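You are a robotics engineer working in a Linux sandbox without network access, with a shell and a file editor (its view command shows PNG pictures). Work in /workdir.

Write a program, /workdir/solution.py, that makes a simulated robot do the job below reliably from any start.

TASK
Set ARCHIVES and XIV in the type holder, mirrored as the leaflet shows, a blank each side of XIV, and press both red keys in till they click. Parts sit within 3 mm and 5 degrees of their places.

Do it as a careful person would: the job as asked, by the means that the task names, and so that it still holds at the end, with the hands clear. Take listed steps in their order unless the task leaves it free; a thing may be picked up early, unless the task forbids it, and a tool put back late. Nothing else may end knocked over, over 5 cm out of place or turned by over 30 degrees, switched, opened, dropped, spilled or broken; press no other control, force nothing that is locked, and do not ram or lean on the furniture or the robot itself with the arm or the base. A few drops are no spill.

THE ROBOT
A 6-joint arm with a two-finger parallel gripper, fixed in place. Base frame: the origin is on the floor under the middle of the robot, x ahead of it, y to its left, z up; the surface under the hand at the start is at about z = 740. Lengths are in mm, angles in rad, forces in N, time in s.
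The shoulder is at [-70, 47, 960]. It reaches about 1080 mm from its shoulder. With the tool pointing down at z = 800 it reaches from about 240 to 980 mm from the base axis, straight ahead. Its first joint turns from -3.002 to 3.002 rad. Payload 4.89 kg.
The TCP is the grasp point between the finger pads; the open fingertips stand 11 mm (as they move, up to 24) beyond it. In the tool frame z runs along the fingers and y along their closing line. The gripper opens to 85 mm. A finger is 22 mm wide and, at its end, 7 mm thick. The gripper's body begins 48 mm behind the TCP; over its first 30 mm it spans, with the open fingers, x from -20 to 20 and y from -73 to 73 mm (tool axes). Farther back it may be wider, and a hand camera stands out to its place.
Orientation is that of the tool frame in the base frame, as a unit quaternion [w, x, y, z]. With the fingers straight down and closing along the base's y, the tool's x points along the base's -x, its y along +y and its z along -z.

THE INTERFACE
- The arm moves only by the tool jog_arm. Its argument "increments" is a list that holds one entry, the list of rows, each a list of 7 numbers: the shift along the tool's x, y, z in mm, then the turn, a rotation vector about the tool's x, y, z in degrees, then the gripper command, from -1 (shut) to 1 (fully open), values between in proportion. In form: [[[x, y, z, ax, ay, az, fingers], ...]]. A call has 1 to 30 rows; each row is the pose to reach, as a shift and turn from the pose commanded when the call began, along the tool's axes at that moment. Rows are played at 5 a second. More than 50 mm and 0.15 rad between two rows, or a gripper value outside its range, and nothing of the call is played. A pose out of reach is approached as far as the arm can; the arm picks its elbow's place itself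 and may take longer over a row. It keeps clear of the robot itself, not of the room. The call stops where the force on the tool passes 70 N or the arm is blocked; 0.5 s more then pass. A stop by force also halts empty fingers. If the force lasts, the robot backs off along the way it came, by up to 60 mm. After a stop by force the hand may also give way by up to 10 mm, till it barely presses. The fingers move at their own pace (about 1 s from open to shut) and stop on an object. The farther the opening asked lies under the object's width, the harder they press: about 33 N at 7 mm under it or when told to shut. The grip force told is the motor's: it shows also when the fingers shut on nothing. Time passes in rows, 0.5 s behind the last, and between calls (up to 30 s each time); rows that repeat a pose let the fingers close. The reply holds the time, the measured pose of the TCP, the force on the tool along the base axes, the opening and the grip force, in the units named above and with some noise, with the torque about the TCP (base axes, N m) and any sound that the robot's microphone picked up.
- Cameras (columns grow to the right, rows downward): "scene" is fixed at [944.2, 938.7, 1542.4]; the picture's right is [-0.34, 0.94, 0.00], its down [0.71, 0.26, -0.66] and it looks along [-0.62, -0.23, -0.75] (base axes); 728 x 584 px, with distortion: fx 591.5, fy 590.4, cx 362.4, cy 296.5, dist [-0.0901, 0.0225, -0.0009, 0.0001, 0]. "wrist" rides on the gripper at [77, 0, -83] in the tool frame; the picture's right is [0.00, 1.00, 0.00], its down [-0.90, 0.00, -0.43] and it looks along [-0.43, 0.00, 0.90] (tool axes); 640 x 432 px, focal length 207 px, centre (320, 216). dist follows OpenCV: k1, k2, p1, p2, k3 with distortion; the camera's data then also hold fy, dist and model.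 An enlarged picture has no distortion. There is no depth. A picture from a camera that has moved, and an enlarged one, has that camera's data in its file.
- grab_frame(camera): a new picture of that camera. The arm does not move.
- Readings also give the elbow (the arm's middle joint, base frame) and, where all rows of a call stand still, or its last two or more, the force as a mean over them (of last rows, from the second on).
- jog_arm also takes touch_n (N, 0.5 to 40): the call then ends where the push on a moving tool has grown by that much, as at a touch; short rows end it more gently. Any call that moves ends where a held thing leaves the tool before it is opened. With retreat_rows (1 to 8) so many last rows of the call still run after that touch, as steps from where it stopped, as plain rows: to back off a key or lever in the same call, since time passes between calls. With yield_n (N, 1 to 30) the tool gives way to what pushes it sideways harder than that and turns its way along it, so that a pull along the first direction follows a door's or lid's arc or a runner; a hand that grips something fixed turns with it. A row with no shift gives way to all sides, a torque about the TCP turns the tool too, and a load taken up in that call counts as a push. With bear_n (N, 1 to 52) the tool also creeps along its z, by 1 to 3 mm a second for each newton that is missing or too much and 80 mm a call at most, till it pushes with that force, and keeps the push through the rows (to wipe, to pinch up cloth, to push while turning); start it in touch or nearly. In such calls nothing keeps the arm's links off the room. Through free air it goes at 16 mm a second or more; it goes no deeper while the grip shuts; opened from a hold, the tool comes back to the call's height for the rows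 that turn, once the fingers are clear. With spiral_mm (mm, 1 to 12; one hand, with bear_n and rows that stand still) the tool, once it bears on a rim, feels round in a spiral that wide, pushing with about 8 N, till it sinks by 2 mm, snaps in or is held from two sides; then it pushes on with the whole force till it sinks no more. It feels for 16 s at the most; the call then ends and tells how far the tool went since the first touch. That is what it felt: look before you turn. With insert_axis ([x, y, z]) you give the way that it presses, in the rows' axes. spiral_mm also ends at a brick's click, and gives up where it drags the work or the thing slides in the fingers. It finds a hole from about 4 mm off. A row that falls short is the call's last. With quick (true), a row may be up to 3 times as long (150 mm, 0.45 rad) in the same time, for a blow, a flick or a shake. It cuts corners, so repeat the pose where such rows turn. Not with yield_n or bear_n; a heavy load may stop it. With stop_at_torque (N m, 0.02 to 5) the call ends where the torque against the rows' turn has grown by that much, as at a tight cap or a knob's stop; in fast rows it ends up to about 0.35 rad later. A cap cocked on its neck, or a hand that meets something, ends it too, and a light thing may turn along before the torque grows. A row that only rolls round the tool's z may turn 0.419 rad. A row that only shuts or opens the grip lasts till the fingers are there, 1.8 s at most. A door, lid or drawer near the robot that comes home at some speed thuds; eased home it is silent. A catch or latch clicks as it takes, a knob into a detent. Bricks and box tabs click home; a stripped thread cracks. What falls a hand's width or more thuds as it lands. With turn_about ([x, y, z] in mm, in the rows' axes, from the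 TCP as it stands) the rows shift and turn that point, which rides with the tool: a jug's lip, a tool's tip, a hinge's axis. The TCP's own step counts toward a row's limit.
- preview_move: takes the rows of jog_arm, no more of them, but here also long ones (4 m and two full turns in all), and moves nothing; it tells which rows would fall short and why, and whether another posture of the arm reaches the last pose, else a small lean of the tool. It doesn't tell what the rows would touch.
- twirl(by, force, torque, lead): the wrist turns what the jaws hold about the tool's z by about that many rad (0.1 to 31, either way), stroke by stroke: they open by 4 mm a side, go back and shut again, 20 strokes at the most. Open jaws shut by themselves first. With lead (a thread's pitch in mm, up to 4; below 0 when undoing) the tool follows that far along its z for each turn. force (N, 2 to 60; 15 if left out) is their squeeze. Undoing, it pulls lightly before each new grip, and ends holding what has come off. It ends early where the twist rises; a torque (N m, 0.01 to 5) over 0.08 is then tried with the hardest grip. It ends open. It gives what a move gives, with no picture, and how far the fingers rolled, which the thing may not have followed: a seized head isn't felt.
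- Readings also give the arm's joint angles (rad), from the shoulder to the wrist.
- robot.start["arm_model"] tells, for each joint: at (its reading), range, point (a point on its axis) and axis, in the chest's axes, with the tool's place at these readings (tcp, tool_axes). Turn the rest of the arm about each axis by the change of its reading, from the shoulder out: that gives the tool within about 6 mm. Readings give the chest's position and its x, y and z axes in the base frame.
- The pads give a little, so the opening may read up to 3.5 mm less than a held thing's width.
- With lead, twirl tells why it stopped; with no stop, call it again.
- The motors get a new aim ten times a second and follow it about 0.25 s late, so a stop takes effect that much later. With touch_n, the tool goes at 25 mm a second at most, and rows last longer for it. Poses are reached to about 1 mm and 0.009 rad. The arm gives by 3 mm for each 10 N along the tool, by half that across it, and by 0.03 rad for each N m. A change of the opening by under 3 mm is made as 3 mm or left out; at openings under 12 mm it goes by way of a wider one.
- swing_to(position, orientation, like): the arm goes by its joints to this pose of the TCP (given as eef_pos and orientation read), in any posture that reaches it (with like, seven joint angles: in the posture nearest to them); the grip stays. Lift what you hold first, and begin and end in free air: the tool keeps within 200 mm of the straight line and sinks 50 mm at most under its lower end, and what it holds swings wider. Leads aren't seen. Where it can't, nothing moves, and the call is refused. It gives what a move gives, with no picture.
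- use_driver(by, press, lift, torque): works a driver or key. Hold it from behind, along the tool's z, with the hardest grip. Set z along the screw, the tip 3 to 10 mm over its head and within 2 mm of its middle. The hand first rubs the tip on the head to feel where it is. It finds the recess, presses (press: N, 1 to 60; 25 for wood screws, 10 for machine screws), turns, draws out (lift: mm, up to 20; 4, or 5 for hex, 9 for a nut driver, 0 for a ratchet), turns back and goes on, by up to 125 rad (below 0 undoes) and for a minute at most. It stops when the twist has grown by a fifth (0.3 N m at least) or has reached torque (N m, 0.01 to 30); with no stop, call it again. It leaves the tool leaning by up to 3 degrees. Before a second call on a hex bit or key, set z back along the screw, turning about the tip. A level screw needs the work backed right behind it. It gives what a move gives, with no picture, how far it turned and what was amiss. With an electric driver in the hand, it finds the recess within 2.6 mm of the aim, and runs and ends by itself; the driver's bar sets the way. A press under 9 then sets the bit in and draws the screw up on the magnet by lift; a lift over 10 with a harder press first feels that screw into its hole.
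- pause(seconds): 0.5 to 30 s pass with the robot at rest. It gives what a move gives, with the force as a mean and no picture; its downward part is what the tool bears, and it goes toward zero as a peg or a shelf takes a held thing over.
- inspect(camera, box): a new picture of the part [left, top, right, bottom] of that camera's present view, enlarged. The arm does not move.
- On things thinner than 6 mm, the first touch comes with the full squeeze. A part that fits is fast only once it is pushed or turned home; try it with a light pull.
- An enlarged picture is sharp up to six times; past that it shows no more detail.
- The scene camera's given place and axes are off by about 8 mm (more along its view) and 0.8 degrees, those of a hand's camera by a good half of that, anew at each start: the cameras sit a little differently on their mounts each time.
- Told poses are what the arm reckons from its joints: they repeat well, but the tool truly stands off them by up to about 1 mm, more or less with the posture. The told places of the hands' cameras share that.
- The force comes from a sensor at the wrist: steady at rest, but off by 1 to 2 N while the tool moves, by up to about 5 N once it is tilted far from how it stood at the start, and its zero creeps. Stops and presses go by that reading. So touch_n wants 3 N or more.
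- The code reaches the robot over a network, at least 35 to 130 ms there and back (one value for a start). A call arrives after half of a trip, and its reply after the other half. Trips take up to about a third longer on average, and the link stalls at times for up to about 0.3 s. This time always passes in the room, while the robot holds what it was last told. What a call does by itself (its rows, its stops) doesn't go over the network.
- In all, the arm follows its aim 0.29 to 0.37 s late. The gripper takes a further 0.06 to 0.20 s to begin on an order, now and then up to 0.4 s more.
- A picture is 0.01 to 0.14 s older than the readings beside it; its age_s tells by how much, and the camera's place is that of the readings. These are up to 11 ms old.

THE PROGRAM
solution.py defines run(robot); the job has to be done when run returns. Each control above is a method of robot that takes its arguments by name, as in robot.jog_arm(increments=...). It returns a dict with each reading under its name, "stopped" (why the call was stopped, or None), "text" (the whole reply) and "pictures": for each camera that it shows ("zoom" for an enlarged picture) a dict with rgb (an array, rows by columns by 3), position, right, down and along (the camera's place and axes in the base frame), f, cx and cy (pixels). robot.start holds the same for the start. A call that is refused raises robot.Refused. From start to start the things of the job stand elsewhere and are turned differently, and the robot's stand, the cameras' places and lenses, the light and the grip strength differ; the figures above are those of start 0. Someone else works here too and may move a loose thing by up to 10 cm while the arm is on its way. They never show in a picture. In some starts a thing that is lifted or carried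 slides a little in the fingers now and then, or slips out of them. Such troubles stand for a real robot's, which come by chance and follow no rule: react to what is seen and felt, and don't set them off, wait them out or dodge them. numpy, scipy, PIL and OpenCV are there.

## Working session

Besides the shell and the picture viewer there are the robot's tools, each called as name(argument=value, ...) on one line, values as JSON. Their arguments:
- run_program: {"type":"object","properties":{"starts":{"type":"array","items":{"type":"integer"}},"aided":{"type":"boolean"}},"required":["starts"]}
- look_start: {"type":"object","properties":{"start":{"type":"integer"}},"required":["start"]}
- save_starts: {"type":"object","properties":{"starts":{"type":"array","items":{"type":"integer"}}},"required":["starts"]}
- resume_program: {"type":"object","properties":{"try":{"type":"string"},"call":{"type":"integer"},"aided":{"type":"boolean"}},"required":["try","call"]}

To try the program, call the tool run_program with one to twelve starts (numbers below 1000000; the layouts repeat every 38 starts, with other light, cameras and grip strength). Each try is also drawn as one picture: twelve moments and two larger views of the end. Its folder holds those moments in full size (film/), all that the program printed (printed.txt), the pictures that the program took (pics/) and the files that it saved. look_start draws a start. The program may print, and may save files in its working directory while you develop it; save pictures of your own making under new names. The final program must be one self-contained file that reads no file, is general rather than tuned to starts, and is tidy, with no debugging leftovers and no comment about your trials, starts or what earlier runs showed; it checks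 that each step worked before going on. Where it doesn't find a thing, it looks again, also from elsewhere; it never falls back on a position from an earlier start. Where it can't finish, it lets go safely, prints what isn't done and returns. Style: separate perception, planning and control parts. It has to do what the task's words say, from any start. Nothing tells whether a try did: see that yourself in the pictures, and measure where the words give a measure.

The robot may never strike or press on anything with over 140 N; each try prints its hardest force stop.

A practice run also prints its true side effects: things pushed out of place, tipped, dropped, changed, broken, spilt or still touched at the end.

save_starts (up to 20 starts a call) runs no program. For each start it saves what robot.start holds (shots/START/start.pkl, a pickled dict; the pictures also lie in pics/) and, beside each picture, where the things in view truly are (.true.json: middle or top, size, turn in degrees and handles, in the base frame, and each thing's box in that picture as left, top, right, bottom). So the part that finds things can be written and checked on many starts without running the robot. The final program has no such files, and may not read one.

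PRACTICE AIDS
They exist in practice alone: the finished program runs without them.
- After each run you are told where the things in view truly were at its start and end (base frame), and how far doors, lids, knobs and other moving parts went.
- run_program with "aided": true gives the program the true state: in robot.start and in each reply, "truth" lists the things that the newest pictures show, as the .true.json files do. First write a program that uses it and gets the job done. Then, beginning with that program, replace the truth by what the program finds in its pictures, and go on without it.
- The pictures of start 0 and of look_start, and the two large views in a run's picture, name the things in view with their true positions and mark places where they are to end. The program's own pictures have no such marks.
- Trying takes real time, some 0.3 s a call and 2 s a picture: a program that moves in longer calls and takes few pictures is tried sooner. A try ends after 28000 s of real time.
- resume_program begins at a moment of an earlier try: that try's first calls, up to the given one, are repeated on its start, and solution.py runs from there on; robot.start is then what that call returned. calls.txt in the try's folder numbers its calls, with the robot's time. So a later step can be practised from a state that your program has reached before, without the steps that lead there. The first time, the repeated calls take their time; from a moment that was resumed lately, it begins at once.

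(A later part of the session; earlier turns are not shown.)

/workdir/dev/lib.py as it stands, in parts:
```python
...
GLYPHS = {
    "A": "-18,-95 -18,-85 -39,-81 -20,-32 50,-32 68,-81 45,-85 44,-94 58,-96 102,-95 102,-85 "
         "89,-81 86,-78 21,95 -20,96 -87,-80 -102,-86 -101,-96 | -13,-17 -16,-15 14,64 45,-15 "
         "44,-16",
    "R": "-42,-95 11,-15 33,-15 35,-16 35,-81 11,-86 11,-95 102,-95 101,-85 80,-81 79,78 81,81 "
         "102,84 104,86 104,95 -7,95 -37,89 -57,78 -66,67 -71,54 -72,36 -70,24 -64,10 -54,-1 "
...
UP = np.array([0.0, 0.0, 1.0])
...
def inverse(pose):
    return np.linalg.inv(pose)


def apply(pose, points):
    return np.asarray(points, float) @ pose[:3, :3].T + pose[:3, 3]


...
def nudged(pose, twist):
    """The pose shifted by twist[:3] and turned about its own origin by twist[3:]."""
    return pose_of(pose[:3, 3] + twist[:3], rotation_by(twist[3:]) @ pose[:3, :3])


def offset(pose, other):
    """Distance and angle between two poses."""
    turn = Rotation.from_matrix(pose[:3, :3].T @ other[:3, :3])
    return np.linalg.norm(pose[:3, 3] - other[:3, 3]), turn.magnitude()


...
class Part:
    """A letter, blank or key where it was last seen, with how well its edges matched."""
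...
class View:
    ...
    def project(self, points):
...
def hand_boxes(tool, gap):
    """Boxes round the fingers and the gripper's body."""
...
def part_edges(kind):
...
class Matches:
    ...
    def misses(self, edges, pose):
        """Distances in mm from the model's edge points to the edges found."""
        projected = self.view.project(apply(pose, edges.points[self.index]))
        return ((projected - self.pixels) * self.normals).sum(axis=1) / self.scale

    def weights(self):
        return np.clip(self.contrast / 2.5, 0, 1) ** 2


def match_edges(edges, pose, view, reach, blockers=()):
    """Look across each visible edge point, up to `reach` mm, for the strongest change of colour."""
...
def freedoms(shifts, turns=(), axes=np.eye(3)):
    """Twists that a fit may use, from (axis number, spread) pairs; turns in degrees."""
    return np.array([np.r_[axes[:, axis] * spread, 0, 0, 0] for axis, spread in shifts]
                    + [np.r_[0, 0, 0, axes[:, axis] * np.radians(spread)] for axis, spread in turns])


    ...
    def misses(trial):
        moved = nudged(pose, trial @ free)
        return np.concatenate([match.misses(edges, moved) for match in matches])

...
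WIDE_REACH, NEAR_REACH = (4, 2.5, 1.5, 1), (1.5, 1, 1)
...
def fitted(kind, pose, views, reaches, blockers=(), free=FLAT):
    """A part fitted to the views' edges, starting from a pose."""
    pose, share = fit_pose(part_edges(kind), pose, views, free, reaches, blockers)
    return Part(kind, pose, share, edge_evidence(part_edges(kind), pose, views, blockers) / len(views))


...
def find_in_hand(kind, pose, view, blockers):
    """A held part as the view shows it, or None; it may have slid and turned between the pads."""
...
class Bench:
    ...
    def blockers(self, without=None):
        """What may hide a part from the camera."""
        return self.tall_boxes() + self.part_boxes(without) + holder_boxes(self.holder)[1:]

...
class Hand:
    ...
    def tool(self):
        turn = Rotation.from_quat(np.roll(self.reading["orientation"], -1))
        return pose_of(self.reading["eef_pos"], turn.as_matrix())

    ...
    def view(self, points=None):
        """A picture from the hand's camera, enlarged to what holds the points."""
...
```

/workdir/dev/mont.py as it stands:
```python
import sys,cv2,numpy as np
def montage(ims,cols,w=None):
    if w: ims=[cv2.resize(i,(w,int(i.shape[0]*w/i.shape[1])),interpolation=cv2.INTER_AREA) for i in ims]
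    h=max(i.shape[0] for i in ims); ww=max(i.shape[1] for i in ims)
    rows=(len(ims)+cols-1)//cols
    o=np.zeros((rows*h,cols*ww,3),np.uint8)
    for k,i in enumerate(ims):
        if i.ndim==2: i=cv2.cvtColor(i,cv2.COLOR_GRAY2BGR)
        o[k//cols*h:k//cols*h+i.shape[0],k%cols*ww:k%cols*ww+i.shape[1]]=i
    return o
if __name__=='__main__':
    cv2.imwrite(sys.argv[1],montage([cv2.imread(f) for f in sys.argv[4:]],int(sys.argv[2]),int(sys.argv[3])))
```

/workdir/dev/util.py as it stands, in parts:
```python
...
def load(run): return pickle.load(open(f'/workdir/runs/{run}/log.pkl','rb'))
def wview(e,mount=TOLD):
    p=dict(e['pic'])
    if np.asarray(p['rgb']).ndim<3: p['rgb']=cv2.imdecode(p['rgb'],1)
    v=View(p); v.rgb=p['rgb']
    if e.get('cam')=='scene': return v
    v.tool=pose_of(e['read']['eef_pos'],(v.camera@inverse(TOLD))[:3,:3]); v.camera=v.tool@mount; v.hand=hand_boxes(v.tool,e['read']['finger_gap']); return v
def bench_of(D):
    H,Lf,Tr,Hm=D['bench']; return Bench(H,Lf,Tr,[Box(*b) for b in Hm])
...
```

```bash
cd /workdir/runs; grep -n -m2 -B32 "slid too far" 020_start15/trace.txt | cut -c1-230 | head -50; echo; grep -n -m1 -B12 -A3 "stopped on its way" 020_start14/trace.txt | cut -c1-300;  grep -n -m1 -B12 -A3 "stopped on its way" 020_start16/trace.txt | cut -c1-300
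```

```text
620-         err(tool) d=[ 0.86 -0.55 -0.42] r=[-0.   0.1  0.2]
621-      #300 t=499 rows=1  pos=[92.3, 703.4, 773.5] F=[0.4, -0.8, -0.8] gap=24.8  
622-      #301 t=500 rows=3  pos=[92.6, 703.6, 814.9] F=[1.1, -0.6, -2.4] gap=24.8  
623-         err(tool) d=[0.63 0.11 0.3 ] r=[-0. -0.  0.]
624-put_down(T[key@[ 84.4 692.7 752.5] yaw 51.5 up [-1.  0.  0.] sh 0.77 ev 46 w25.0 lean -35>55 to [125. 723. 759.] final False sq True c11.0])
625-      #302 t=504 rows=17  pos=[104.2, 722.5, 814.4] F=[-0.4, 0.0, 0.1] gap=24.8  
626-      #303 pic 93
627-   find_in_hand -> d=[0.04 0.28 0.12] r=[ 0.1  0.2 -0.1] sh 0.81
628-      #304 t=505 rows=1  pos=[104.4, 723.8, 802.0] F=[-0.3, 0.2, 0.5] gap=24.8  
629-         err(tool) d=[ 0.01 -0.79  0.19] r=[-0.  -0.  -0.1]
630-      #305 t=508 rows=9 {'touch_n': 4} pos=[103.8, 722.8, 772.0] F=[-0.6, -0.1, 3.8] gap=24.8  
631-         err(tool) d=[ 1.31  0.22 -1.44] r=[ 0.2  0.2 -0.1]
632-      #306 t=509 rows=1  pos=[103.9, 722.7, 769.9] F=[-0.2, -0.1, 0.7] gap=31.5  
633-      #307 t=510 rows=4  pos=[69.2, 722.9, 794.4] F=[0.2, 0.0, 0.3] gap=31.5  
634-         err(tool) d=[ 0.38  0.1  -0.48] r=[0. 0. 0.]
635-advance((0,8))
636-approach(T[key@[124.9 723.1 759. ] yaw 0.0 up [0. 0. 1.] sh 0.77 ev 46 w25.0 lean 0>0 to [335. 638. 762.] final True sq True c2.0])
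637-      #308 t=523 rows=10  pos=[130.3, 723.4, 822.8] F=[0.1, 0.3, 0.0] gap=31.5  
638-      #309 pic 94
639-   find_again -> key d=[ 0.66 -0.24  0.  ] r=[ 0.  0. -0.] sh 0.95
640-grip(T[key@[125.5 722.9 759. ] yaw -0.0 up [0. 0. 1.] sh 0.77 ev 46 w25.0 lean 0>0 to [335. 638. 762.] final True sq True c2.0])
641-      #310 t=524 rows=1  pos=[130.3, 723.7, 811.4] F=[0.4, -0.1, 0.2] gap=31.5  
642-         err(tool) d=[-0.23 -0.84 -0.3 ] r=[-0.1  0.  -0.2]
643-      #311 t=526 rows=8 {'touch_n': 4} pos=[130.2, 722.0, 780.6] F=[0.5, 0.3, 0.1] gap=31.5  
644-         err(tool) d=[-0.33  0.86  0.5 ] r=[-0.1 -0.1  0.3]
645-      #312 t=527 rows=1  pos=[130.2, 722.0, 780.8] F=[0.5, 0.2, 0.4] gap=24.8  
646-      #313 t=529 rows=3  pos=[130.3, 722.0, 822.5] F=[0.1, 0.0, -0.6] gap=24.8  
647-         err(tool) d=[ 0.1 -0.   0.3] r=[-0.  -0.1 -0. ]
648-insert(T[key@[125.5 722.9 759. ] yaw -0.0 up [0. 0. 1.] sh 0.77 ev 46 w25.0 lean 0>0 to [335. 638. 762.] final True sq True c2.0], (0,8))
649-      #314 t=532 rows=12  pos=[337.6, 633.8, 825.9] F=[0.1, 0.2, -0.4] gap=24.8  
650-      #315 pic 95
651-   find_in_hand -> d=[-2.67  0.04 -2.61] r=[ -0.  -12.5   0. ] sh 0.64
652:!! insert: the part has slid too far in the fingers
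653:!! advance: the part has slid too far in the fingers

268-      #142 pic 47
269-   find_again -> V d=[0.25 0.04 0.  ] r=[0.  0.  0.2] sh 0.99
270-grip(T[V@[101.8 576.6 756.5] yaw 107.1 up [0. 0. 1.] sh 0.89 ev 64 w25.3 lean 0>0 to [323. 737. 759.] final True sq True c1.5])
271-      #143 t=234 rows=1  pos=[102.5, 574.5, 811.6] F=[-0.9, 0.3, 0.1] gap=32.5  
272-         err(tool) d=[-0.74  0.01 -0.52] r=[0.2 0.1 0.3]
273-      #144 t=237 rows=8 {'touch_n': 4} pos=[102.6, 574.8, 781.0] F=[-0.6, 0.1, 0.2] gap=32.5  
274-         err(tool) d=[-0.48  0.2   0.08] r=[-0.2 -0.3 -0.3]
275-      #145 t=238 rows=1  pos=[102.6, 574.8, 781.1] F=[-0.3, 0.3, 0.5] gap=25.2  
276-      #146 t=240 rows=3  pos=[102.6, 574.7, 822.6] F=[-0.5, 0.0, -1.4] gap=25.2  
277-         err(tool) d=[-0.09 -0.03  0.5 ] r=[-0.  0.  0.]
278-insert(T[V@[101.8 576.6 756.5] yaw 107.1 up [0. 0. 1.] sh 0.89 ev 64 w25.3 lean 0>0 to [323. 737. 759.] final True sq True c1.5], (0,5))
279-      #147 t=241 rows=9  pos=[232.8, 686.9, 827.9] F=[-0.8, -0.1, 0.2] gap=0.0 stopped in row 5: the held thing left the tool; the commanded pose is  stopped in row 5: the held thing left the tool; the commanded pose is now the measured one
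280:!! insert: the arm was stopped on its way
281-!! advance: the arm was stopped on its way
282-Setting the V: the arm was stopped on its way.
283-recover()
65-      #46 pic 25
66-   find_again -> A d=[0.23 0.9  0.  ] r=[0. 0. 0.] sh 1.00
67-grip(T[A@[861.2  17.7 756.5] yaw -49.6 up [0. 0. 1.] sh 0.86 ev 70 w23.2 lean 0>0 to [823. 309. 760.] final True sq True c1.3])
68-      #47 t=78 rows=1  pos=[861.1, 18.1, 811.1] F=[0.4, -0.4, 0.7] gap=30.0  
69-         err(tool) d=[-0.22  0.37  0.1 ] r=[-0.  -0.3 -0.1]
70-      #48 t=80 rows=7 {'touch_n': 4} pos=[861.5, 17.1, 780.7] F=[0.1, -0.3, 0.4] gap=30.0  
71-         err(tool) d=[ 0.13 -0.65  0.5 ] r=[-0.  -0.3 -0.1]
72-      #49 t=81 rows=1  pos=[861.7, 17.1, 781.1] F=[0.9, -0.6, 1.0] gap=23.1  
73-      #50 t=82 rows=3  pos=[860.8, 17.7, 822.9] F=[0.2, 0.0, -0.8] gap=23.1  
74-         err(tool) d=[0.29 1.04 0.2 ] r=[-0.   0.1  0. ]
75-insert(T[A@[861.2  17.7 756.5] yaw -49.6 up [0. 0. 1.] sh 0.86 ev 70 w23.2 lean 0>0 to [823. 309. 760.] final True sq True c1.3], (0,0))
76-      #51 t=84 rows=10  pos=[847.3, 207.9, 825.1] F=[0.0, -0.1, 0.6] gap=0.0 stopped in row 6: the held thing left the tool; the commanded pose is  stopped in row 6: the held thing left the tool; the commanded pose is now the measured one
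77:!! insert: the arm was stopped on its way
78-!! advance: the arm was stopped on its way
79-Setting the A: the arm was stopped on its way.
80-recover()
```

```bash
cd /workdir/dev; grep "find_in_hand" ../runs/020_start15/trace.txt | tail -22 | cut -c1-100; cat > t_ih.py <<'E'
from util import *
run=sys.argv[1]; D=load(run); ims=[]
for k in map(int,sys.argv[2:]):
    e=D['log'][k]; v=wview(e,D['mount']); b=bench_of(D); b.holder=e['holder']; b.parts=[Part(*p) for p in e['parts']]
    kind,grasp=e['held']; exp=v.tool@inverse(grasp); axes=v.tool[:3,:3]; bl=b.blockers()
    a=fitted(kind,exp,[v],WIDE_REACH[1:],bl,freedoms([(0,.7),(1,1),(2,.7)],[(0,.5),(1,1),(2,.7)],axes))
    f=find_in_hand(kind,exp,v,bl)
    for P in (a,f):
        print(k,'%.2f %.1f'%(P.share,P.evidence),offset(exp,P.pose))
        K=3; im=cv2.resize(np.ascontiguousarray(v.rgb[...,::-1]),None,fx=K,fy=K,interpolation=cv2.INTER_CUBIC); E=part_edges(kind); mm=match_edges(E,P.pose,v,1,bl); miss=mm.misses(E,P.pose)
        for p,ms,w in zip((v.project(apply(P.pose,E.points[mm.index]))+.5)*K-.5,miss,mm.weights()): cv2.circle(im,tuple(int(round(x)) for x in p),2,(255,0,255) if abs(ms)>.45 else (0,255,0) if w>.2 else (255,0,0),-1)
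        c=np.clip((v.project(exp[:3,3])*K).astype(int)-280,0,v.size*K-560); ims.append(im[c[1]:c[1]+560,c[0]:c[0]+560].copy())
cv2.imwrite('m.png',montage(ims,2 if len(ims)<3 else 4,None if len(ims)<3 else 400))
E
python3 t_ih.py 020_start15 95
```

```text
   find_in_hand -> d=[-2.65 -0.02 -2.81] r=[-0.  -7.7 -0. ] sh 0.68
   find_in_hand -> d=[-0.69 -0.05 -3.85] r=[-0.  -8.2 -0. ] sh 0.67
   find_in_hand -> d=[-2.65  0.02 -2.9 ] r=[-0.  -7.2 -0. ] sh 0.70
   find_in_hand -> d=[-3.57 -0.04 -2.78] r=[-0.   4.  -0.1] sh 0.67
   find_in_hand -> d=[0.94 0.04 0.2 ] r=[  0.  -10.3  -0. ] sh 0.74
   find_in_hand -> d=[-2.68 -0.06 -2.93] r=[-0.1 -9.  -0.1] sh 0.65
   find_in_hand -> d=[-3.08 -0.03 -3.03] r=[-0.1 -9.2 -0.1] sh 0.71
   find_in_hand -> d=[-3.92 -0.04 -3.32] r=[-0.   4.5 -0.1] sh 0.67
   find_in_hand -> d=[ 3.9  -0.02 -0.9 ] r=[ -0.  -14.1   0. ] sh 0.83
   find_in_hand -> d=[-2.76 -0.04 -2.62] r=[-0.1 -7.4 -0. ] sh 0.69
   find_in_hand -> d=[-2.74  0.04 -2.81] r=[-0.  -8.8 -0. ] sh 0.72
   find_in_hand -> d=[-3.71  0.01 -3.16] r=[-0.   4.2 -0. ] sh 0.68
   find_in_hand -> d=[1.07 0.07 0.28] r=[  0.  -10.9   0. ] sh 0.68
   find_in_hand -> d=[3.   0.89 3.07] r=[-0.1  0.1  0.1] sh 0.72
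   find_in_hand -> d=[-2.69  0.01 -2.69] r=[-0.1 -6.4 -0.1] sh 0.70
   find_in_hand -> d=[-3.94 -0.01 -3.04] r=[-0.1  4.3 -0. ] sh 0.69
   find_in_hand -> d=[ 0.86  0.05 -0.04] r=[ -0.  -10.8  -0. ] sh 0.68
   find_in_hand -> d=[-2.91 -0.01 -2.89] r=[-0.  -6.2 -0.1] sh 0.68
   find_in_hand -> d=[-2.61  0.01 -2.86] r=[ -0.  -11.1  -0. ] sh 0.67
   find_in_hand -> d=[-2.61 -0.02 -2.85] r=[-0.  -9.7 -0. ] sh 0.65
   find_in_hand -> d=[-2.22 -0.02 -3.04] r=[-0.  -0.5 -0.1] sh 0.69
   find_in_hand -> d=[ 0.14 -0.01 -0.01] r=[-0.1 -0.3 -0.1] sh 0.65
95 0.66 24.2 (np.float64(0.4675431223836661), 0.002860019961468784)
95 0.64 30.5 (np.float64(3.7114601073368085), 0.2202318147423977)
```

View /workdir/dev/m.png

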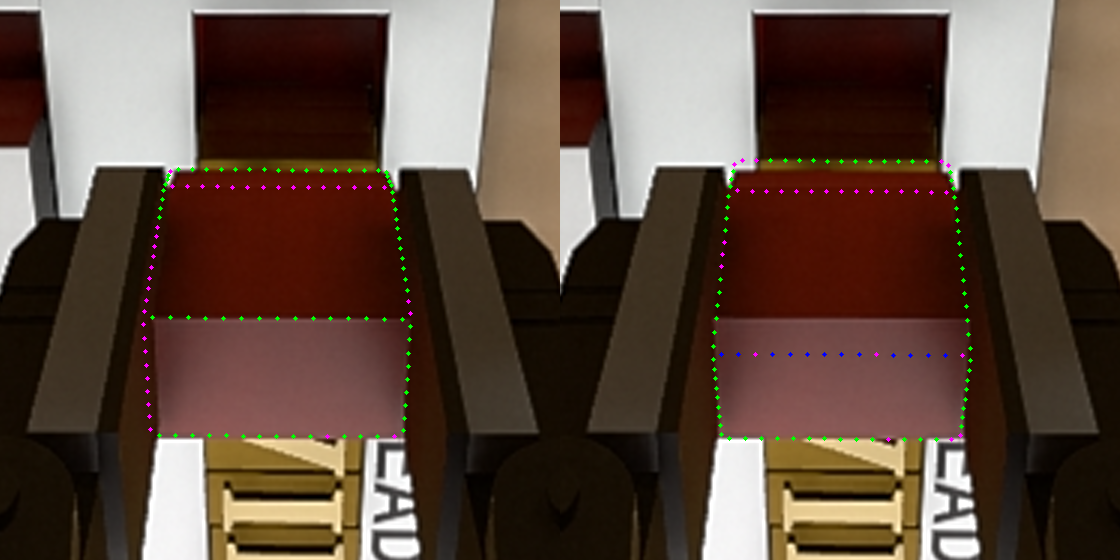

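```bash
cd /workdir/dev; cat > t_ihs.py <<'E'
from util import *
import glob
def tk(t):
    n=t['name']; return n.split()[1].upper() if 'letter' in n else 'blank' if 'blank' in n else 'key' if 'key' in n else None
S=[]
for run in sorted(sum([glob.glob(f'/workdir/runs/{a}*') for a in sys.argv[1:]],[])):
    D=load(run[14:]); n=0
    for k,e in enumerate(D['log']):
        if not e.get('held') or e['tag'] not in('insert','put_down') or e['read']['finger_gap']<5 or not e['truth'] or e['cam']=='scene': continue
        v=wview(e,D['mount']); kind,grasp=e['held']; exp=v.tool@inverse(grasp)
        c=[t for t in e['truth'] if tk(t)==kind]
        if not c: continue
        t=min(c,key=lambda t:np.linalg.norm(t['centre']-exp[:3,3])); d=np.linalg.norm(t['centre']-exp[:3,3])
        if d>15: continue
        if kind in GLYPHS and d<1.8 and exp[2,2]>.9 and k%6: continue
        e=dict(e); e['truth']=None
        S.append(dict(run=run[14:],k=k,e=e,mount=D['mount'],bench=D['bench'],t=t,d=d))
pickle.dump(S,open('inhand.pkl','wb')); print(len(S),Counter(s['e']['held'][0] for s in S)); print([(s['run'],s['k'],s['e']['held'][0],round(s['d'],1)) for s in S if s['d']>2 and s['run']!='020_start15'])
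E
python3 t_ihs.py 017 018 019 020
```

```text
330 Counter({'key': 124, 'blank': 116, 'I': 15, 'R': 14, 'V': 14, 'C': 13, 'S': 10, 'H': 9, 'E': 7, 'X': 5, 'A': 3})
[('018_start3', 26, 'A', np.float64(3.5)), ('018_start3', 27, 'A', np.float64(2.4)), ('018_start3', 40, 'H', np.float64(2.0)), ('018_start3', 54, 'E', np.float64(2.1)), ('019_start10', 148, 'I', np.float64(3.9)), ('019_start10', 938, 'blank', np.float64(2.4)), ('019_start10', 1035, 'blank', np.float64(2.1)), ('019_start10', 1036, 'blank', np.float64(2.1)), ('019_start10', 1236, 'blank', np.float64(3.0)), ('019_start10', 1339, 'blank', np.float64(2.5)), ('019_start10', 1341, 'blank', np.float64(2.0)), ('019_start10', 1343, 'blank', np.float64(2.2)), ('019_start10', 1344, 'blank', np.float64(2.0)), ('019_start10', 1345, 'blank', np.float64(2.2)), ('019_start12', 30, 'R', np.float64(2.8)), ('019_start12', 53, 'H', np.float64(2.8)), ('019_start12', 400, 'I', np.float64(2.1)), ('019_start12', 401, 'I', np.float64(2.2)), ('019_start12', 466, 'key', np.float64(5.4)), ('020_start0', 46, 'C', np.float64(2.0)), ('020_start14', 30, 'R', np.float64(2.7)), ('020_start14', 40, 'H', np.float64(2.3)), ('020_start14', 63, 'E', np.float64(3.0)), ('020_start14', 103, 'key', np.float64(3.8)), ('020_start14', 110, 'key', np.float64(2.6)), ('020_start16', 77, 'V', np.float64(5.3)), ('020_start17', 87, 'blank', np.float64(2.0))]
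```

```bash
cd /workdir/dev; python3 t_stats.py 018 020_start14 020_start16 020_start17 020_start18 020_start0 | cut -c1-700; cat > t_ihe.py <<'E'
from util import *
import lib
S=pickle.load(open('inhand.pkl','rb')); rng=np.random.default_rng(0)
def variant(kind,pose,view,blockers,margin,pad,enough):
    axes=view.tool[:3,:3]; old=view.hand
    if pad: view.hand=hand_boxes(view.tool,view.gap-pad)
    def attempt(start, slide, turn, reaches):
        free = freedoms([(0, slide), (1, 1), (2, slide)], [(0, 0.5), (1, turn), (2, 0.7)], axes)
        return fitted(kind, start, [view], reaches, blockers, free)
    best = attempt(pose, 0.7, 1.0, WIDE_REACH[1:]); slid=best
    if best.share < enough:
        starts = [nudged(pose, np.r_[axes @ (x, 0, z), axes[:, 1] * np.radians(turn)]) for x, z, turn in itertools.product((-4, 0, 4), (0, 4, 8), (-14, 0, 14))]
        slid = max((attempt(start, 5, 10, WIDE_REACH) for start in starts), key=lambda fit: fit.evidence)
    view.hand=old
    return best,slid
R=[]
for s in S:
    e=s['e']; v=wview(e,s['mount']); v.gap=e['read']['finger_gap']; b=bench_of(s); b.holder=e['holder']; b.parts=[Part(*p) for p in e['parts']]; bl=b.blockers()
    kind,grasp=e['held']; exp=v.tool@inverse(grasp)
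    if s['run']=='019_start10' and s['k']>900: continue
    for shift in (0,1):
        if shift and (s['d']>1.6 or rng.random()<.5): continue
        p=nudged(exp,np.r_[-rng.uniform(2.5,6)*-UP*shift,v.tool[:3,1]*rng.normal()*.06*shift])
        row=dict(run=s['run'],k=s['k'],kind=kind,shift=shift,d=np.linalg.norm(p[:3,3]-s['t']['centre']))
        for pad in (0,2.6):
            a,c=variant(kind,p,v,bl,0,pad,.85)
            row[pad]=[(f.share,f.evidence,np.linalg.norm(f.position-s['t']['centre']),abs(np.degrees(np.arccos(np.clip(f.pose[2,2],-1,1)))%180-s['t']['tilt']) if kind!='blank' else abs((np.degrees(np.arccos(np.clip(f.pose[2,2],-1,1)))-s['t']['tilt']+45)%90-45),offset(p,f.pose)[0],offset(p,f.pose)[1]) for f in (a,c)]
        R.append(row)
pickle.dump(R,open('ihe.pkl','wb'))
E
time python3 t_ihe.py; cat > t_ihr.py <<'E'
import pickle,numpy as np
R=pickle.load(open('ihe.pkl','rb'))
for pad in (0,2.6):
  for enough in (.7,.85):
    for margin in (5,9,12,16):
        out={}
        for r in R:
            a,c=r[pad]; f=c if a[0]<enough and c[1]>a[1]+margin else a
            key=('letter' if len(r['kind'])==1 else r['kind'],r['shift']); o=out.setdefault(key,[0,0,0]); o[0]+=1; o[1]+=f[0]>.45 and (f[2]>2.2 or f[3]>4); o[2]+=f[0]<=.45
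        print(pad,enough,margin,{k:tuple(map(int,v)) for k,v in sorted(out.items())})
E
python3 t_ihr.py
```

```text
018_start2 inhand min 0.78 again [(0.55, 'key'), (0.65, 'blank'), (0.73, 'key')] None 0 Fmax 14 ['snap@14', 'snap@14'] retries 0 ident key0.91 key0.95 blank0.83 blank0.88 slides []
018_start3 inhand min 0.76 again [(0.62, 'key'), (0.73, 'key'), (0.75, 'I')] None 9 Fmax 13 ['snap@12', 'snap@11'] retries 0 ident key0.80 key0.87 blank0.76 blank0.87 slides [(79, [0.23, -0.95, -1.59], [1.3, -0.0, 0.0])]
018_start5 inhand min 0.71 again [(0.66, 'S'), (0.74, 'I'), (0.79, 'I')] None 0 Fmax 14 ['snap@14', 'snap@14'] retries 0 ident key0.93 key0.86 blank0.93 blank0.86 slides []
018_start6 inhand min 0.72 again [(0.61, 'key'), (0.69, 'key'), (0.7, 'blank')] None 0 Fmax 11 ['snap@10', 'snap@10'] retries 0 ident key0.93 key0.99 blank0.91 blank0.91 slides []
018_start7 inhand min 0.64 again [(0.55, 'blank'), (0.58, 'blank'), (0.76, 'V')] None 0 Fmax 15 ['snap@15', 'snap@11'] retries 0 ident key0.76 key0.94 blank0.79 blank0.81 slides []
018_start8 inhand min 0.7 again [(0.65, 'key'), (0.66, 'key'), (0.67, 'blank')] None 1 Fmax 10 ['snap@9', 'snap@9'] retries 0 ident key0.90 key0.96 blank0.86 blank0.88 blank0.91 slides []
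020_start0 inhand min 0.67 again [(0.47, 'key'), (0.6, 'A'), (0.62, 'H')] None 0 Fmax 12 ['snap@11', 'snap@11'] retries 0 ident key0.73 key0.83 blank0.85 blank0.82 slides [(782, [0.45, -0.29, 1.51], [0.1, 2.1, -0.1])]
020_start14 inhand min 0.69 again [(0.74, 'blank'), (0.76, 'T'), (0.76, 'V')] None 0 Fmax 11 ['snap@10', 'snap@10'] retries 0 ident key0.95 key0.98 blank0.90 blank0.92 V0.74 V0.76 V0.77 slides [(112, [0.69, 0.09, -1.42], [-0.1, 0.6, 0.1]), (368, [0.11, 0.35, -3.73], [1.6, -0.0, 0.0]), (719, [-2.08, 0.12, -2.91], [-0.0, -0.9, -0.0]), (792, [-1.18, 0.15, -1.87], [-0.0, 0.1, -0.0])]
020_start16 inhand min 0.71 again [(0.44, 'blank'), (0.62, 'blank'), (0.69, 'I')] None 0 Fmax 12 ['snap@11', 'snap@11'] retries 0 ident key1.00 key0.96 blank0.92 blank0.94 slides [(512, [-0.34, 0.01, -5.53], [-0.0, 2.8, -0.0]), (736, [-0.47, 0.39, -4.27], [-0.1, -9.4, -0.1])]
020_start17 inhand min 0.77 again [(0.64, 'key'), (0.75, 'I'), (0.76, 'H')] None 1 Fmax 15 ['snap@11', 'snap@14'] retries 0 ident key0.93 key0.95 blank0.82 blank0.80 slides []
020_start18 inhand min 0.8 again [(0.56, 'blank'), (0.68, 'blank'), (0.75, 'T')] None 0 Fmax 15 ['snap@12', 'snap@14'] retries 0 ident key0.93 key0.22 key0.05 key0.06 blank0.86 blank0.92 I0.91 key0.51 key0.47 key0.43 key0.56 key0.44 key0.35 key0.99 slides []
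0 0.7 5 {('blank', 0): (71, 0, 0), ('blank', 1): (33, 3, 0), ('key', 0): (124, 32, 0), ('key', 1): (62, 25, 0), ('letter', 0): (90, 4, 0), ('letter', 1): (33, 8, 0)}
0 0.7 9 {('blank', 0): (71, 0, 0), ('blank', 1): (33, 3, 0), ('key', 0): (124, 26, 0), ('key', 1): (62, 25, 0), ('letter', 0): (90, 4, 0), ('letter', 1): (33, 8, 0)}
0 0.7 12 {('blank', 0): (71, 0, 0), ('blank', 1): (33, 3, 0), ('key', 0): (124, 19, 0), ('key', 1): (62, 24, 0), ('letter', 0): (90, 4, 0), ('letter', 1): (33, 9, 0)}
0 0.7 16 {('blank', 0): (71, 0, 0), ('blank', 1): (33, 3, 0), ('key', 0): (124, 10, 0), ('key', 1): (62, 24, 0), ('letter', 0): (90, 4, 0), ('letter', 1): (33, 9, 0)}
0 0.85 5 {('blank', 0): (71, 1, 0), ('blank', 1): (33, 3, 0), ('key', 0): (124, 34, 0), ('key', 1): (62, 25, 0), ('letter', 0): (90, 6, 0), ('letter', 1): (33, 8, 0)}
0 0.85 9 {('blank', 0): (71, 0, 0), ('blank', 1): (33, 3, 0), ('key', 0): (124, 27, 0), ('key', 1): (62, 25, 0), ('letter', 0): (90, 5, 0), ('letter', 1): (33, 8, 0)}
0 0.85 12 {('blank', 0): (71, 0, 0), ('blank', 1): (33, 3, 0), ('key', 0): (124, 19, 0), ('key', 1): (62, 24, 0), ('letter', 0): (90, 4, 0), ('letter', 1): (33, 9, 0)}
0 0.85 16 {('blank', 0): (71, 0, 0), ('blank', 1): (33, 3, 0), ('key', 0): (124, 10, 0), ('key', 1): (62, 24, 0), ('letter', 0): (90, 4, 0), ('letter', 1): (33, 9, 0)}
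2.6 0.7 5 {('blank', 0): (71, 0, 0), ('blank', 1): (33, 0, 0), ('key', 0): (124, 22, 0), ('key', 1): (62, 27, 0), ('letter', 0): (90, 2, 1), ('letter', 1): (33, 5, 0)}
2.6 0.7 9 {('blank', 0): (71, 0, 0), ('blank', 1): (33, 0, 0), ('key', 0): (124, 10, 0), ('key', 1): (62, 27, 0), ('letter', 0): (90, 2, 1), ('letter', 1): (33, 5, 0)}
2.6 0.7 12 {('blank', 0): (71, 0, 0), ('blank', 1): (33, 0, 0), ('key', 0): (124, 8, 0), ('key', 1): (62, 27, 0), ('letter', 0): (90, 2, 1), ('letter', 1): (33, 6, 0)}
2.6 0.7 16 {('blank', 0): (71, 0, 0), ('blank', 1): (33, 0, 0), ('key', 0): (124, 8, 0), ('key', 1): (62, 27, 2), ('letter', 0): (90, 2, 1), ('letter', 1): (33, 6, 0)}
2.6 0.85 5 {('blank', 0): (71, 0, 0), ('blank', 1): (33, 0, 0), ('key', 0): (124, 30, 0), ('key', 1): (62, 24, 0), ('letter', 0): (90, 3, 1), ('letter', 1): (33, 3, 0)}
2.6 0.85 9 {('blank', 0): (71, 0, 0), ('blank', 1): (33, 0, 0), ('key', 0): (124, 14, 0), ('key', 1): (62, 25, 0), ('letter', 0): (90, 3, 1), ('letter', 1): (33, 3, 0)}
2.6 0.85 12 {('blank', 0): (71, 0, 0), ('blank', 1): (33, 0, 0), ('key', 0): (124, 8, 0), ('key', 1): (62, 27, 0), ('letter', 0): (90, 3, 1), ('letter', 1): (33, 4, 0)}
2.6 0.85 16 {('blank', 0): (71, 0, 0), ('blank', 1): (33, 0, 0), ('key', 0): (124, 8, 0), ('key', 1): (62, 27, 2), ('letter', 0): (90, 2, 1), ('letter', 1): (33, 4, 0)}
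real	2m22.042s
user	2m21.803s
sys	0m0.547s
```

```bash
cd /workdir/dev; cat > t_ihe.py <<'E'
from util import *
S=pickle.load(open('inhand.pkl','rb')); rng=np.random.default_rng(0)
R=[]
for s in S:
    e=s['e']; v=wview(e,s['mount']); gap=e['read']['finger_gap']; b=bench_of(s); b.holder=e['holder']; b.parts=[Part(*p) for p in e['parts']]; bl=b.blockers()
    kind,grasp=e['held']; exp=v.tool@inverse(grasp); axes=v.tool[:3,:3]
    if s['run']=='019_start10' and s['k']>900: continue
    if s['run']=='020_start15' and s['k']>130 and kind=='key' and s['k']%3: continue
    v.hand=hand_boxes(v.tool,gap-2.6)
    def attempt(start, slide, turn, reaches):
        return fitted(kind, start, [v], reaches, bl, freedoms([(0, slide), (1, 1), (2, slide)], [(0, 0.5), (1, turn), (2, 0.7)], axes))
    for shift in (0,1):
        if shift and (s['d']>1.6 or (kind!='key' and rng.random()<.5)): continue
        p=nudged(exp,np.r_[(rng.uniform(2.5,6)*UP+axes[:,0]*rng.normal()*.7)*shift,v.tool[:3,1]*rng.normal()*.025*shift])
        fits=[attempt(p,.7,1,WIDE_REACH[1:])]
        fits+=[attempt(nudged(p,np.r_[axes@(x,0,0)-z*UP,0,0,0]),2,1.5,WIDE_REACH[1:]) for x,z in itertools.product((-3,0,3),(0,3,6,9))]
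        fits+=[attempt(nudged(p,np.r_[axes@(x,0,0)-z*UP,axes[:,1]*np.radians(t)]),4,6,WIDE_REACH) for x,z,t in itertools.product((-4,0,4),(0,5),(-14,14))]
        def terr(f):
            a=np.degrees(np.arccos(np.clip(f.pose[2,2],-1,1)))-s['t']['tilt']
            return abs((a+45)%90-45)
        R.append(dict(run=s['run'],k=s['k'],kind=kind,shift=shift,F=np.array([(f.share,f.evidence,np.linalg.norm(f.position-s['t']['centre']),terr(f),offset(p,f.pose)[0],np.degrees(offset(p,f.pose)[1]),np.linalg.norm((f.position-p[:3,3])[:2]),(f.position-p[:3,3])[2]) for f in fits])))
pickle.dump(R,open('ihe.pkl','wb'))
E
time python3 t_ihe.py; cat > t_ihr.py <<'E'
import pickle,numpy as np
R=pickle.load(open('ihe.pkl','rb'))
for enough in (.7,.85,1.1):
  for cd,ca,cs in ((.5,.8,0),(1,1,0),(1,1.5,0),(1.5,1.5,0),(.7,1.5,2),(1,1.5,3)):
        out={}; bad=[]
        for r in R:
            F=r['F']; f=F[0] if F[0,0]>=enough else F[(F[:,1]-cd*F[:,4]-ca*F[:,5]-cs*(F[:,6]+np.maximum(F[:,7],0))).argmax()]
            key=('L' if len(r['kind'])==1 else r['kind'],r['shift']); o=out.setdefault(key,[0,0,0]); o[0]+=1; w=f[0]>.45 and (f[2]>2.2 or f[3]>4); o[1]+=w; o[2]+=f[0]<=.45
            if w or f[0]<=.45: bad.append((r['run'][4:],r['k'],r['kind'],r['shift'],f[:4].round(1).tolist()))
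        print(enough,cd,ca,cs,{k:tuple(map(int,v)) for k,v in sorted(out.items())})
print(bad)
E
python3 t_ihr.py
```

```text
0.7 0.5 0.8 0 {('L', 0): (90, 2, 1), ('L', 1): (32, 7, 0), ('blank', 0): (71, 0, 0), ('blank', 1): (36, 0, 0), ('key', 0): (111, 6, 1), ('key', 1): (100, 45, 0)}
0.7 1 1 0 {('L', 0): (90, 2, 1), ('L', 1): (32, 7, 0), ('blank', 0): (71, 0, 0), ('blank', 1): (36, 0, 0), ('key', 0): (111, 5, 1), ('key', 1): (100, 45, 0)}
0.7 1 1.5 0 {('L', 0): (90, 2, 1), ('L', 1): (32, 7, 0), ('blank', 0): (71, 0, 0), ('blank', 1): (36, 0, 0), ('key', 0): (111, 5, 1), ('key', 1): (100, 46, 0)}
0.7 1.5 1.5 0 {('L', 0): (90, 2, 1), ('L', 1): (32, 7, 0), ('blank', 0): (71, 0, 0), ('blank', 1): (36, 0, 0), ('key', 0): (111, 3, 1), ('key', 1): (100, 48, 0)}
0.7 0.7 1.5 2 {('L', 0): (90, 2, 1), ('L', 1): (32, 7, 0), ('blank', 0): (71, 0, 0), ('blank', 1): (36, 0, 0), ('key', 0): (111, 4, 1), ('key', 1): (100, 31, 0)}
0.7 1 1.5 3 {('L', 0): (90, 2, 1), ('L', 1): (32, 5, 0), ('blank', 0): (71, 0, 0), ('blank', 1): (36, 0, 0), ('key', 0): (111, 4, 1), ('key', 1): (100, 30, 0)}
0.85 0.5 0.8 0 {('L', 0): (90, 3, 1), ('L', 1): (32, 5, 0), ('blank', 0): (71, 0, 0), ('blank', 1): (36, 0, 0), ('key', 0): (111, 10, 1), ('key', 1): (100, 42, 0)}
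0.85 1 1 0 {('L', 0): (90, 3, 1), ('L', 1): (32, 6, 0), ('blank', 0): (71, 0, 0), ('blank', 1): (36, 0, 0), ('key', 0): (111, 6, 1), ('key', 1): (100, 42, 0)}
0.85 1 1.5 0 {('L', 0): (90, 3, 1), ('L', 1): (32, 5, 0), ('blank', 0): (71, 0, 0), ('blank', 1): (36, 0, 0), ('key', 0): (111, 6, 1), ('key', 1): (100, 42, 0)}
0.85 1.5 1.5 0 {('L', 0): (90, 3, 1), ('L', 1): (32, 5, 0), ('blank', 0): (71, 0, 0), ('blank', 1): (36, 0, 0), ('key', 0): (111, 4, 1), ('key', 1): (100, 44, 0)}
0.85 0.7 1.5 2 {('L', 0): (90, 3, 1), ('L', 1): (32, 3, 0), ('blank', 0): (71, 0, 0), ('blank', 1): (36, 0, 0), ('key', 0): (111, 3, 1), ('key', 1): (100, 26, 0)}
0.85 1 1.5 3 {('L', 0): (90, 2, 1), ('L', 1): (32, 1, 0), ('blank', 0): (71, 0, 0), ('blank', 1): (36, 0, 0), ('key', 0): (111, 4, 1), ('key', 1): (100, 24, 0)}
1.1 0.5 0.8 0 {('L', 0): (90, 8, 1), ('L', 1): (32, 5, 0), ('blank', 0): (71, 0, 0), ('blank', 1): (36, 0, 0), ('key', 0): (111, 16, 1), ('key', 1): (100, 32, 0)}
1.1 1 1 0 {('L', 0): (90, 7, 1), ('L', 1): (32, 6, 0), ('blank', 0): (71, 0, 0), ('blank', 1): (36, 0, 0), ('key', 0): (111, 8, 1), ('key', 1): (100, 32, 0)}
1.1 1 1.5 0 {('L', 0): (90, 7, 1), ('L', 1): (32, 5, 0), ('blank', 0): (71, 0, 0), ('blank', 1): (36, 0, 0), ('key', 0): (111, 8, 1), ('key', 1): (100, 32, 0)}
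1.1 1.5 1.5 0 {('L', 0): (90, 6, 1), ('L', 1): (32, 5, 0), ('blank', 0): (71, 0, 0), ('blank', 1): (36, 0, 0), ('key', 0): (111, 6, 1), ('key', 1): (100, 36, 0)}
1.1 0.7 1.5 2 {('L', 0): (90, 6, 1), ('L', 1): (32, 3, 0), ('blank', 0): (71, 0, 0), ('blank', 1): (36, 0, 0), ('key', 0): (111, 4, 1), ('key', 1): (100, 16, 0)}
1.1 1 1.5 3 {('L', 0): (90, 4, 1), ('L', 1): (32, 1, 0), ('blank', 0): (71, 0, 0), ('blank', 1): (36, 0, 0), ('key', 0): (111, 5, 1), ('key', 1): (100, 14, 0)}
[('start0', 173, 'key', 1, [0.7, 23.6, 2.6, 0.3]), ('start22', 110, 'key', 1, [1.0, 7.7, 3.7, 0.3]), ('start22', 111, 'key', 1, [0.9, 13.0, 4.6, 0.4]), ('start22', 112, 'key', 1, [1.0, 8.0, 5.8, 0.2]), ('start2', 98, 'key', 1, [0.9, 24.0, 2.3, 0.5]), ('start2', 99, 'key', 1, [1.0, 34.6, 3.6, 0.1]), ('start2', 106, 'key', 1, [1.0, 27.8, 2.6, 0.3]), ('start5', 92, 'key', 1, [1.0, 33.8, 2.3, 1.4]), ('start7', 86, 'key', 1, [0.7, 21.7, 2.3, 0.7]), ('start10', 60, 'A', 1, [1.0, 60.0, 2.7, 0.8]), ('start10', 148, 'I', 0, [0.8, 39.8, 3.7, 0.9]), ('start12', 53, 'H', 0, [0.4, 8.0, 2.0, 1.1]), ('start12', 466, 'key', 0, [0.7, 21.1, 6.9, 1.7]), ('start9', 200, 'key', 1, [1.0, 33.5, 2.6, 0.5]), ('start0', 107, 'key', 0, [1.0, 46.8, 2.6, 0.0]), ('start0', 107, 'key', 1, [1.0, 46.9, 2.5, 0.0]), ('start14', 85, 'V', 0, [1.0, 29.2, 2.3, 0.2]), ('start14', 103, 'key', 0, [0.6, 13.6, 3.7, 0.5]), ('start14', 110, 'key', 0, [0.7, 18.3, 2.3, 0.7]), ('start15', 168, 'key', 0, [0.5, 5.7, 4.1, 3.8]), ('start15', 192, 'key', 1, [0.8, 17.8, 2.3, 0.1]), ('start15', 204, 'key', 1, [0.6, 15.3, 3.4, 1.2]), ('start15', 279, 'key', 0, [0.4, 5.5, 5.4, 3.7]), ('start17', 31, 'R', 0, [1.0, 69.7, 2.3, 0.4]), ('start17', 67, 'S', 0, [1.0, 63.3, 2.5, 0.5]), ('start17', 99, 'key', 1, [1.0, 27.9, 3.1, 0.6])]
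real	1m43.395s
user	1m41.737s
sys	0m0.718s
```

```bash
cd /workdir/dev; grep -nE "^(scan|examine|search|recover|advance|!!)|identify|scan ->|find_bench" ../runs/020_start18/trace.txt | cut -c1-200 | head -48; grep -nE "^(scan|examine|search|recover|!!)|identify|scan ->|None" ../runs/020_start15/trace.txt | cut -c1-200 | head -30
```

```text
1:find_bench()
22:   find_bench -> mount d=[ 3.22 -0.84  2.6 ] r=[ 0.3  0.2 -0.1] holder [296.5 773.9 757.8] -106.3 leaflet [262.4 486.4 740. ] trays ([ 34.3 634.7 740. ],[554.8 633.9 740. ]) clutter 2
23:scan([ 34.3 634.7 740. ])
29:examine([121.  615.3 760. ], (key))
34:   identify -> (key@[118.7 613.7 752.5] yaw 99.3 up [-1.  0.  0.] sh 0.93 ev 65,34.03)
35:examine([ 73.  630.2 760. ], (key))
40:   identify -> (key@[ 82.9 613.2 763.6] yaw -174.3 up [0.38 0.05 0.92] sh 0.22 ev -2,9.96)
43:   identify -> (key@[ 63.  619.5 757.5] yaw 162.6 up [0. 1. 0.] sh 0.05 ev -15,0.02)
46:   identify -> (key@[ 75.6 629.9 759. ] yaw 122.1 up [0. 0. 1.] sh 0.06 ev -14,0.08)
47:examine([ 97.  694.7 760. ], (blank))
52:   identify -> (blank@[ 96.7 694.4 754.8] yaw 31.5 up [0. 0. 1.] sh 0.86 ev 57,57.11)
53:examine([ 21.3 693.5 760. ], (blank))
58:   identify -> (blank@[ 21.9 692.  754.8] yaw 132.5 up [0. 0. 1.] sh 0.92 ev 59,58.28)
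59:   scan -> X T V V key blank blank missing ['A', 'R', 'C', 'H', 'I', 'I', 'E', 'S', 'key']
60:scan([554.8 633.9 740. ])
66:examine([422.9 658.3 760. ], (I))
71:   identify -> (I@[413.1 658.9 746. ] yaw 172.7 up [-1.  0.  0.] sh 0.91 ev 48,12.78)
72:   scan -> X T V V key blank blank H E A O C S R I I missing ['key']
73:search([296.5 773.9 757.8])
74:scan([296.5 773.9 757.8], False)
82:examine([343.9 844.9 760. ], (key))
87:   identify -> (key@[347.2 842.1 757.8] yaw 74.3 up [0.22 0.1  0.97] sh 0.51 ev 10,10.55)
91:   identify -> (key@[347.9 842.4 756.3] yaw 72.6 up [0.2  0.02 0.98] sh 0.47 ev 6,8.05)
94:   identify -> (key@[343.3 848.4 748.2] yaw 72.1 up [ 0.07 -0.01 -1.  ] sh 0.43 ev 5,6.99)
95:examine([298.9 858.4 760. ], (key))
100:   identify -> (key@[296.9 865.6 753.7] yaw -0.6 up [-0.99 -0.11  0.04] sh 0.56 ev 16,11.01)
104:   identify -> (key@[290.6 859.7 758.6] yaw 71.2 up [ 0.17  0.23 -0.96] sh 0.44 ev 9,12.29)
107:   identify -> (key@[291.2 859.  759.9] yaw 73.4 up [ 0.17  0.01 -0.99] sh 0.35 ev 6,9.15)
108:   scan -> X T V V key blank blank H E A O C S R I I missing ['key']
109:scan([554.8 633.9 740. ], False)
124:   scan -> X T V V key blank blank H E A O C S R I I missing ['key']
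125:scan([ 34.3 634.7 740. ], False)
138:examine([ 93.6 583.7 760. ], (key))
143:   identify -> (key@[ 89.4 584.3 759. ] yaw 1.9 up [0. 0. 1.] sh 0.99 ev 52,32.15)
144:   scan -> X T V V key blank blank H E A O C S R I I key missing []
145:advance((0,0))
180:advance((0,1))
215:advance((0,2))
250:advance((0,3))
285:advance((0,4))
320:advance((0,5))
355:advance((0,6))
390:advance((0,7))
425:advance((1,0))
460:advance((1,1))
495:advance((1,2))
520:advance((1,2))
545:advance((1,2))
23:scan([ 85.  675.3 740. ])
29:examine([ 14.6 688.5 760. ], (key))
34:   identify -> (key@[ 13.2 687.3 752.5] yaw -46.0 up [-1.  0.  0.] sh 0.85 ev 46,34.40)
35:examine([ 85.1 693.  760. ], (key))
40:   identify -> (key@[ 84.5 691.5 752.5] yaw 51.6 up [-1.  0.  0.] sh 0.77 ev 46,21.33)
41:examine([ 62.7 739.3 760. ], (blank))
46:   identify -> (blank@[ 64.6 737.3 754.8] yaw 174.0 up [0. 0. 1.] sh 0.71 ev 52,50.47)
47:examine([134.6 734.8 760. ], (blank))
52:   identify -> (blank@[134.7 734.3 754.8] yaw 0.1 up [0. 0. 1.] sh 0.73 ev 49,47.59)
53:   scan -> X T V V key key blank blank missing ['A', 'R', 'C', 'H', 'I', 'I', 'E', 'S']
54:scan([605.6 675.6 740. ])
60:   scan -> X T V V key key blank blank H A C O E R I I S missing []
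61:search([335.2 723.3 757.8])
147:   find_again -> C None
148:!! approach: the part is not where it was
149:!! advance: the part is not where it was
151:recover()
158:scan([508.3 687.8 823.2])
168:   scan -> X T V V key key blank blank H O E I I S C missing []
169:search([508.3 687.8 823.2])
652:!! insert: the part has slid too far in the fingers
653:!! advance: the part has slid too far in the fingers
655:recover()
676:scan([125.5 723.5 759. ])
686:   scan -> T key O key missing []
687:scan([337.6 633.8 825.9])
693:   scan -> T key O key missing []
694:search([337.6 633.8 825.9])
712:!! insert: the part has slid too far in the fingers
713:!! advance: the part has slid too far in the fingers
```

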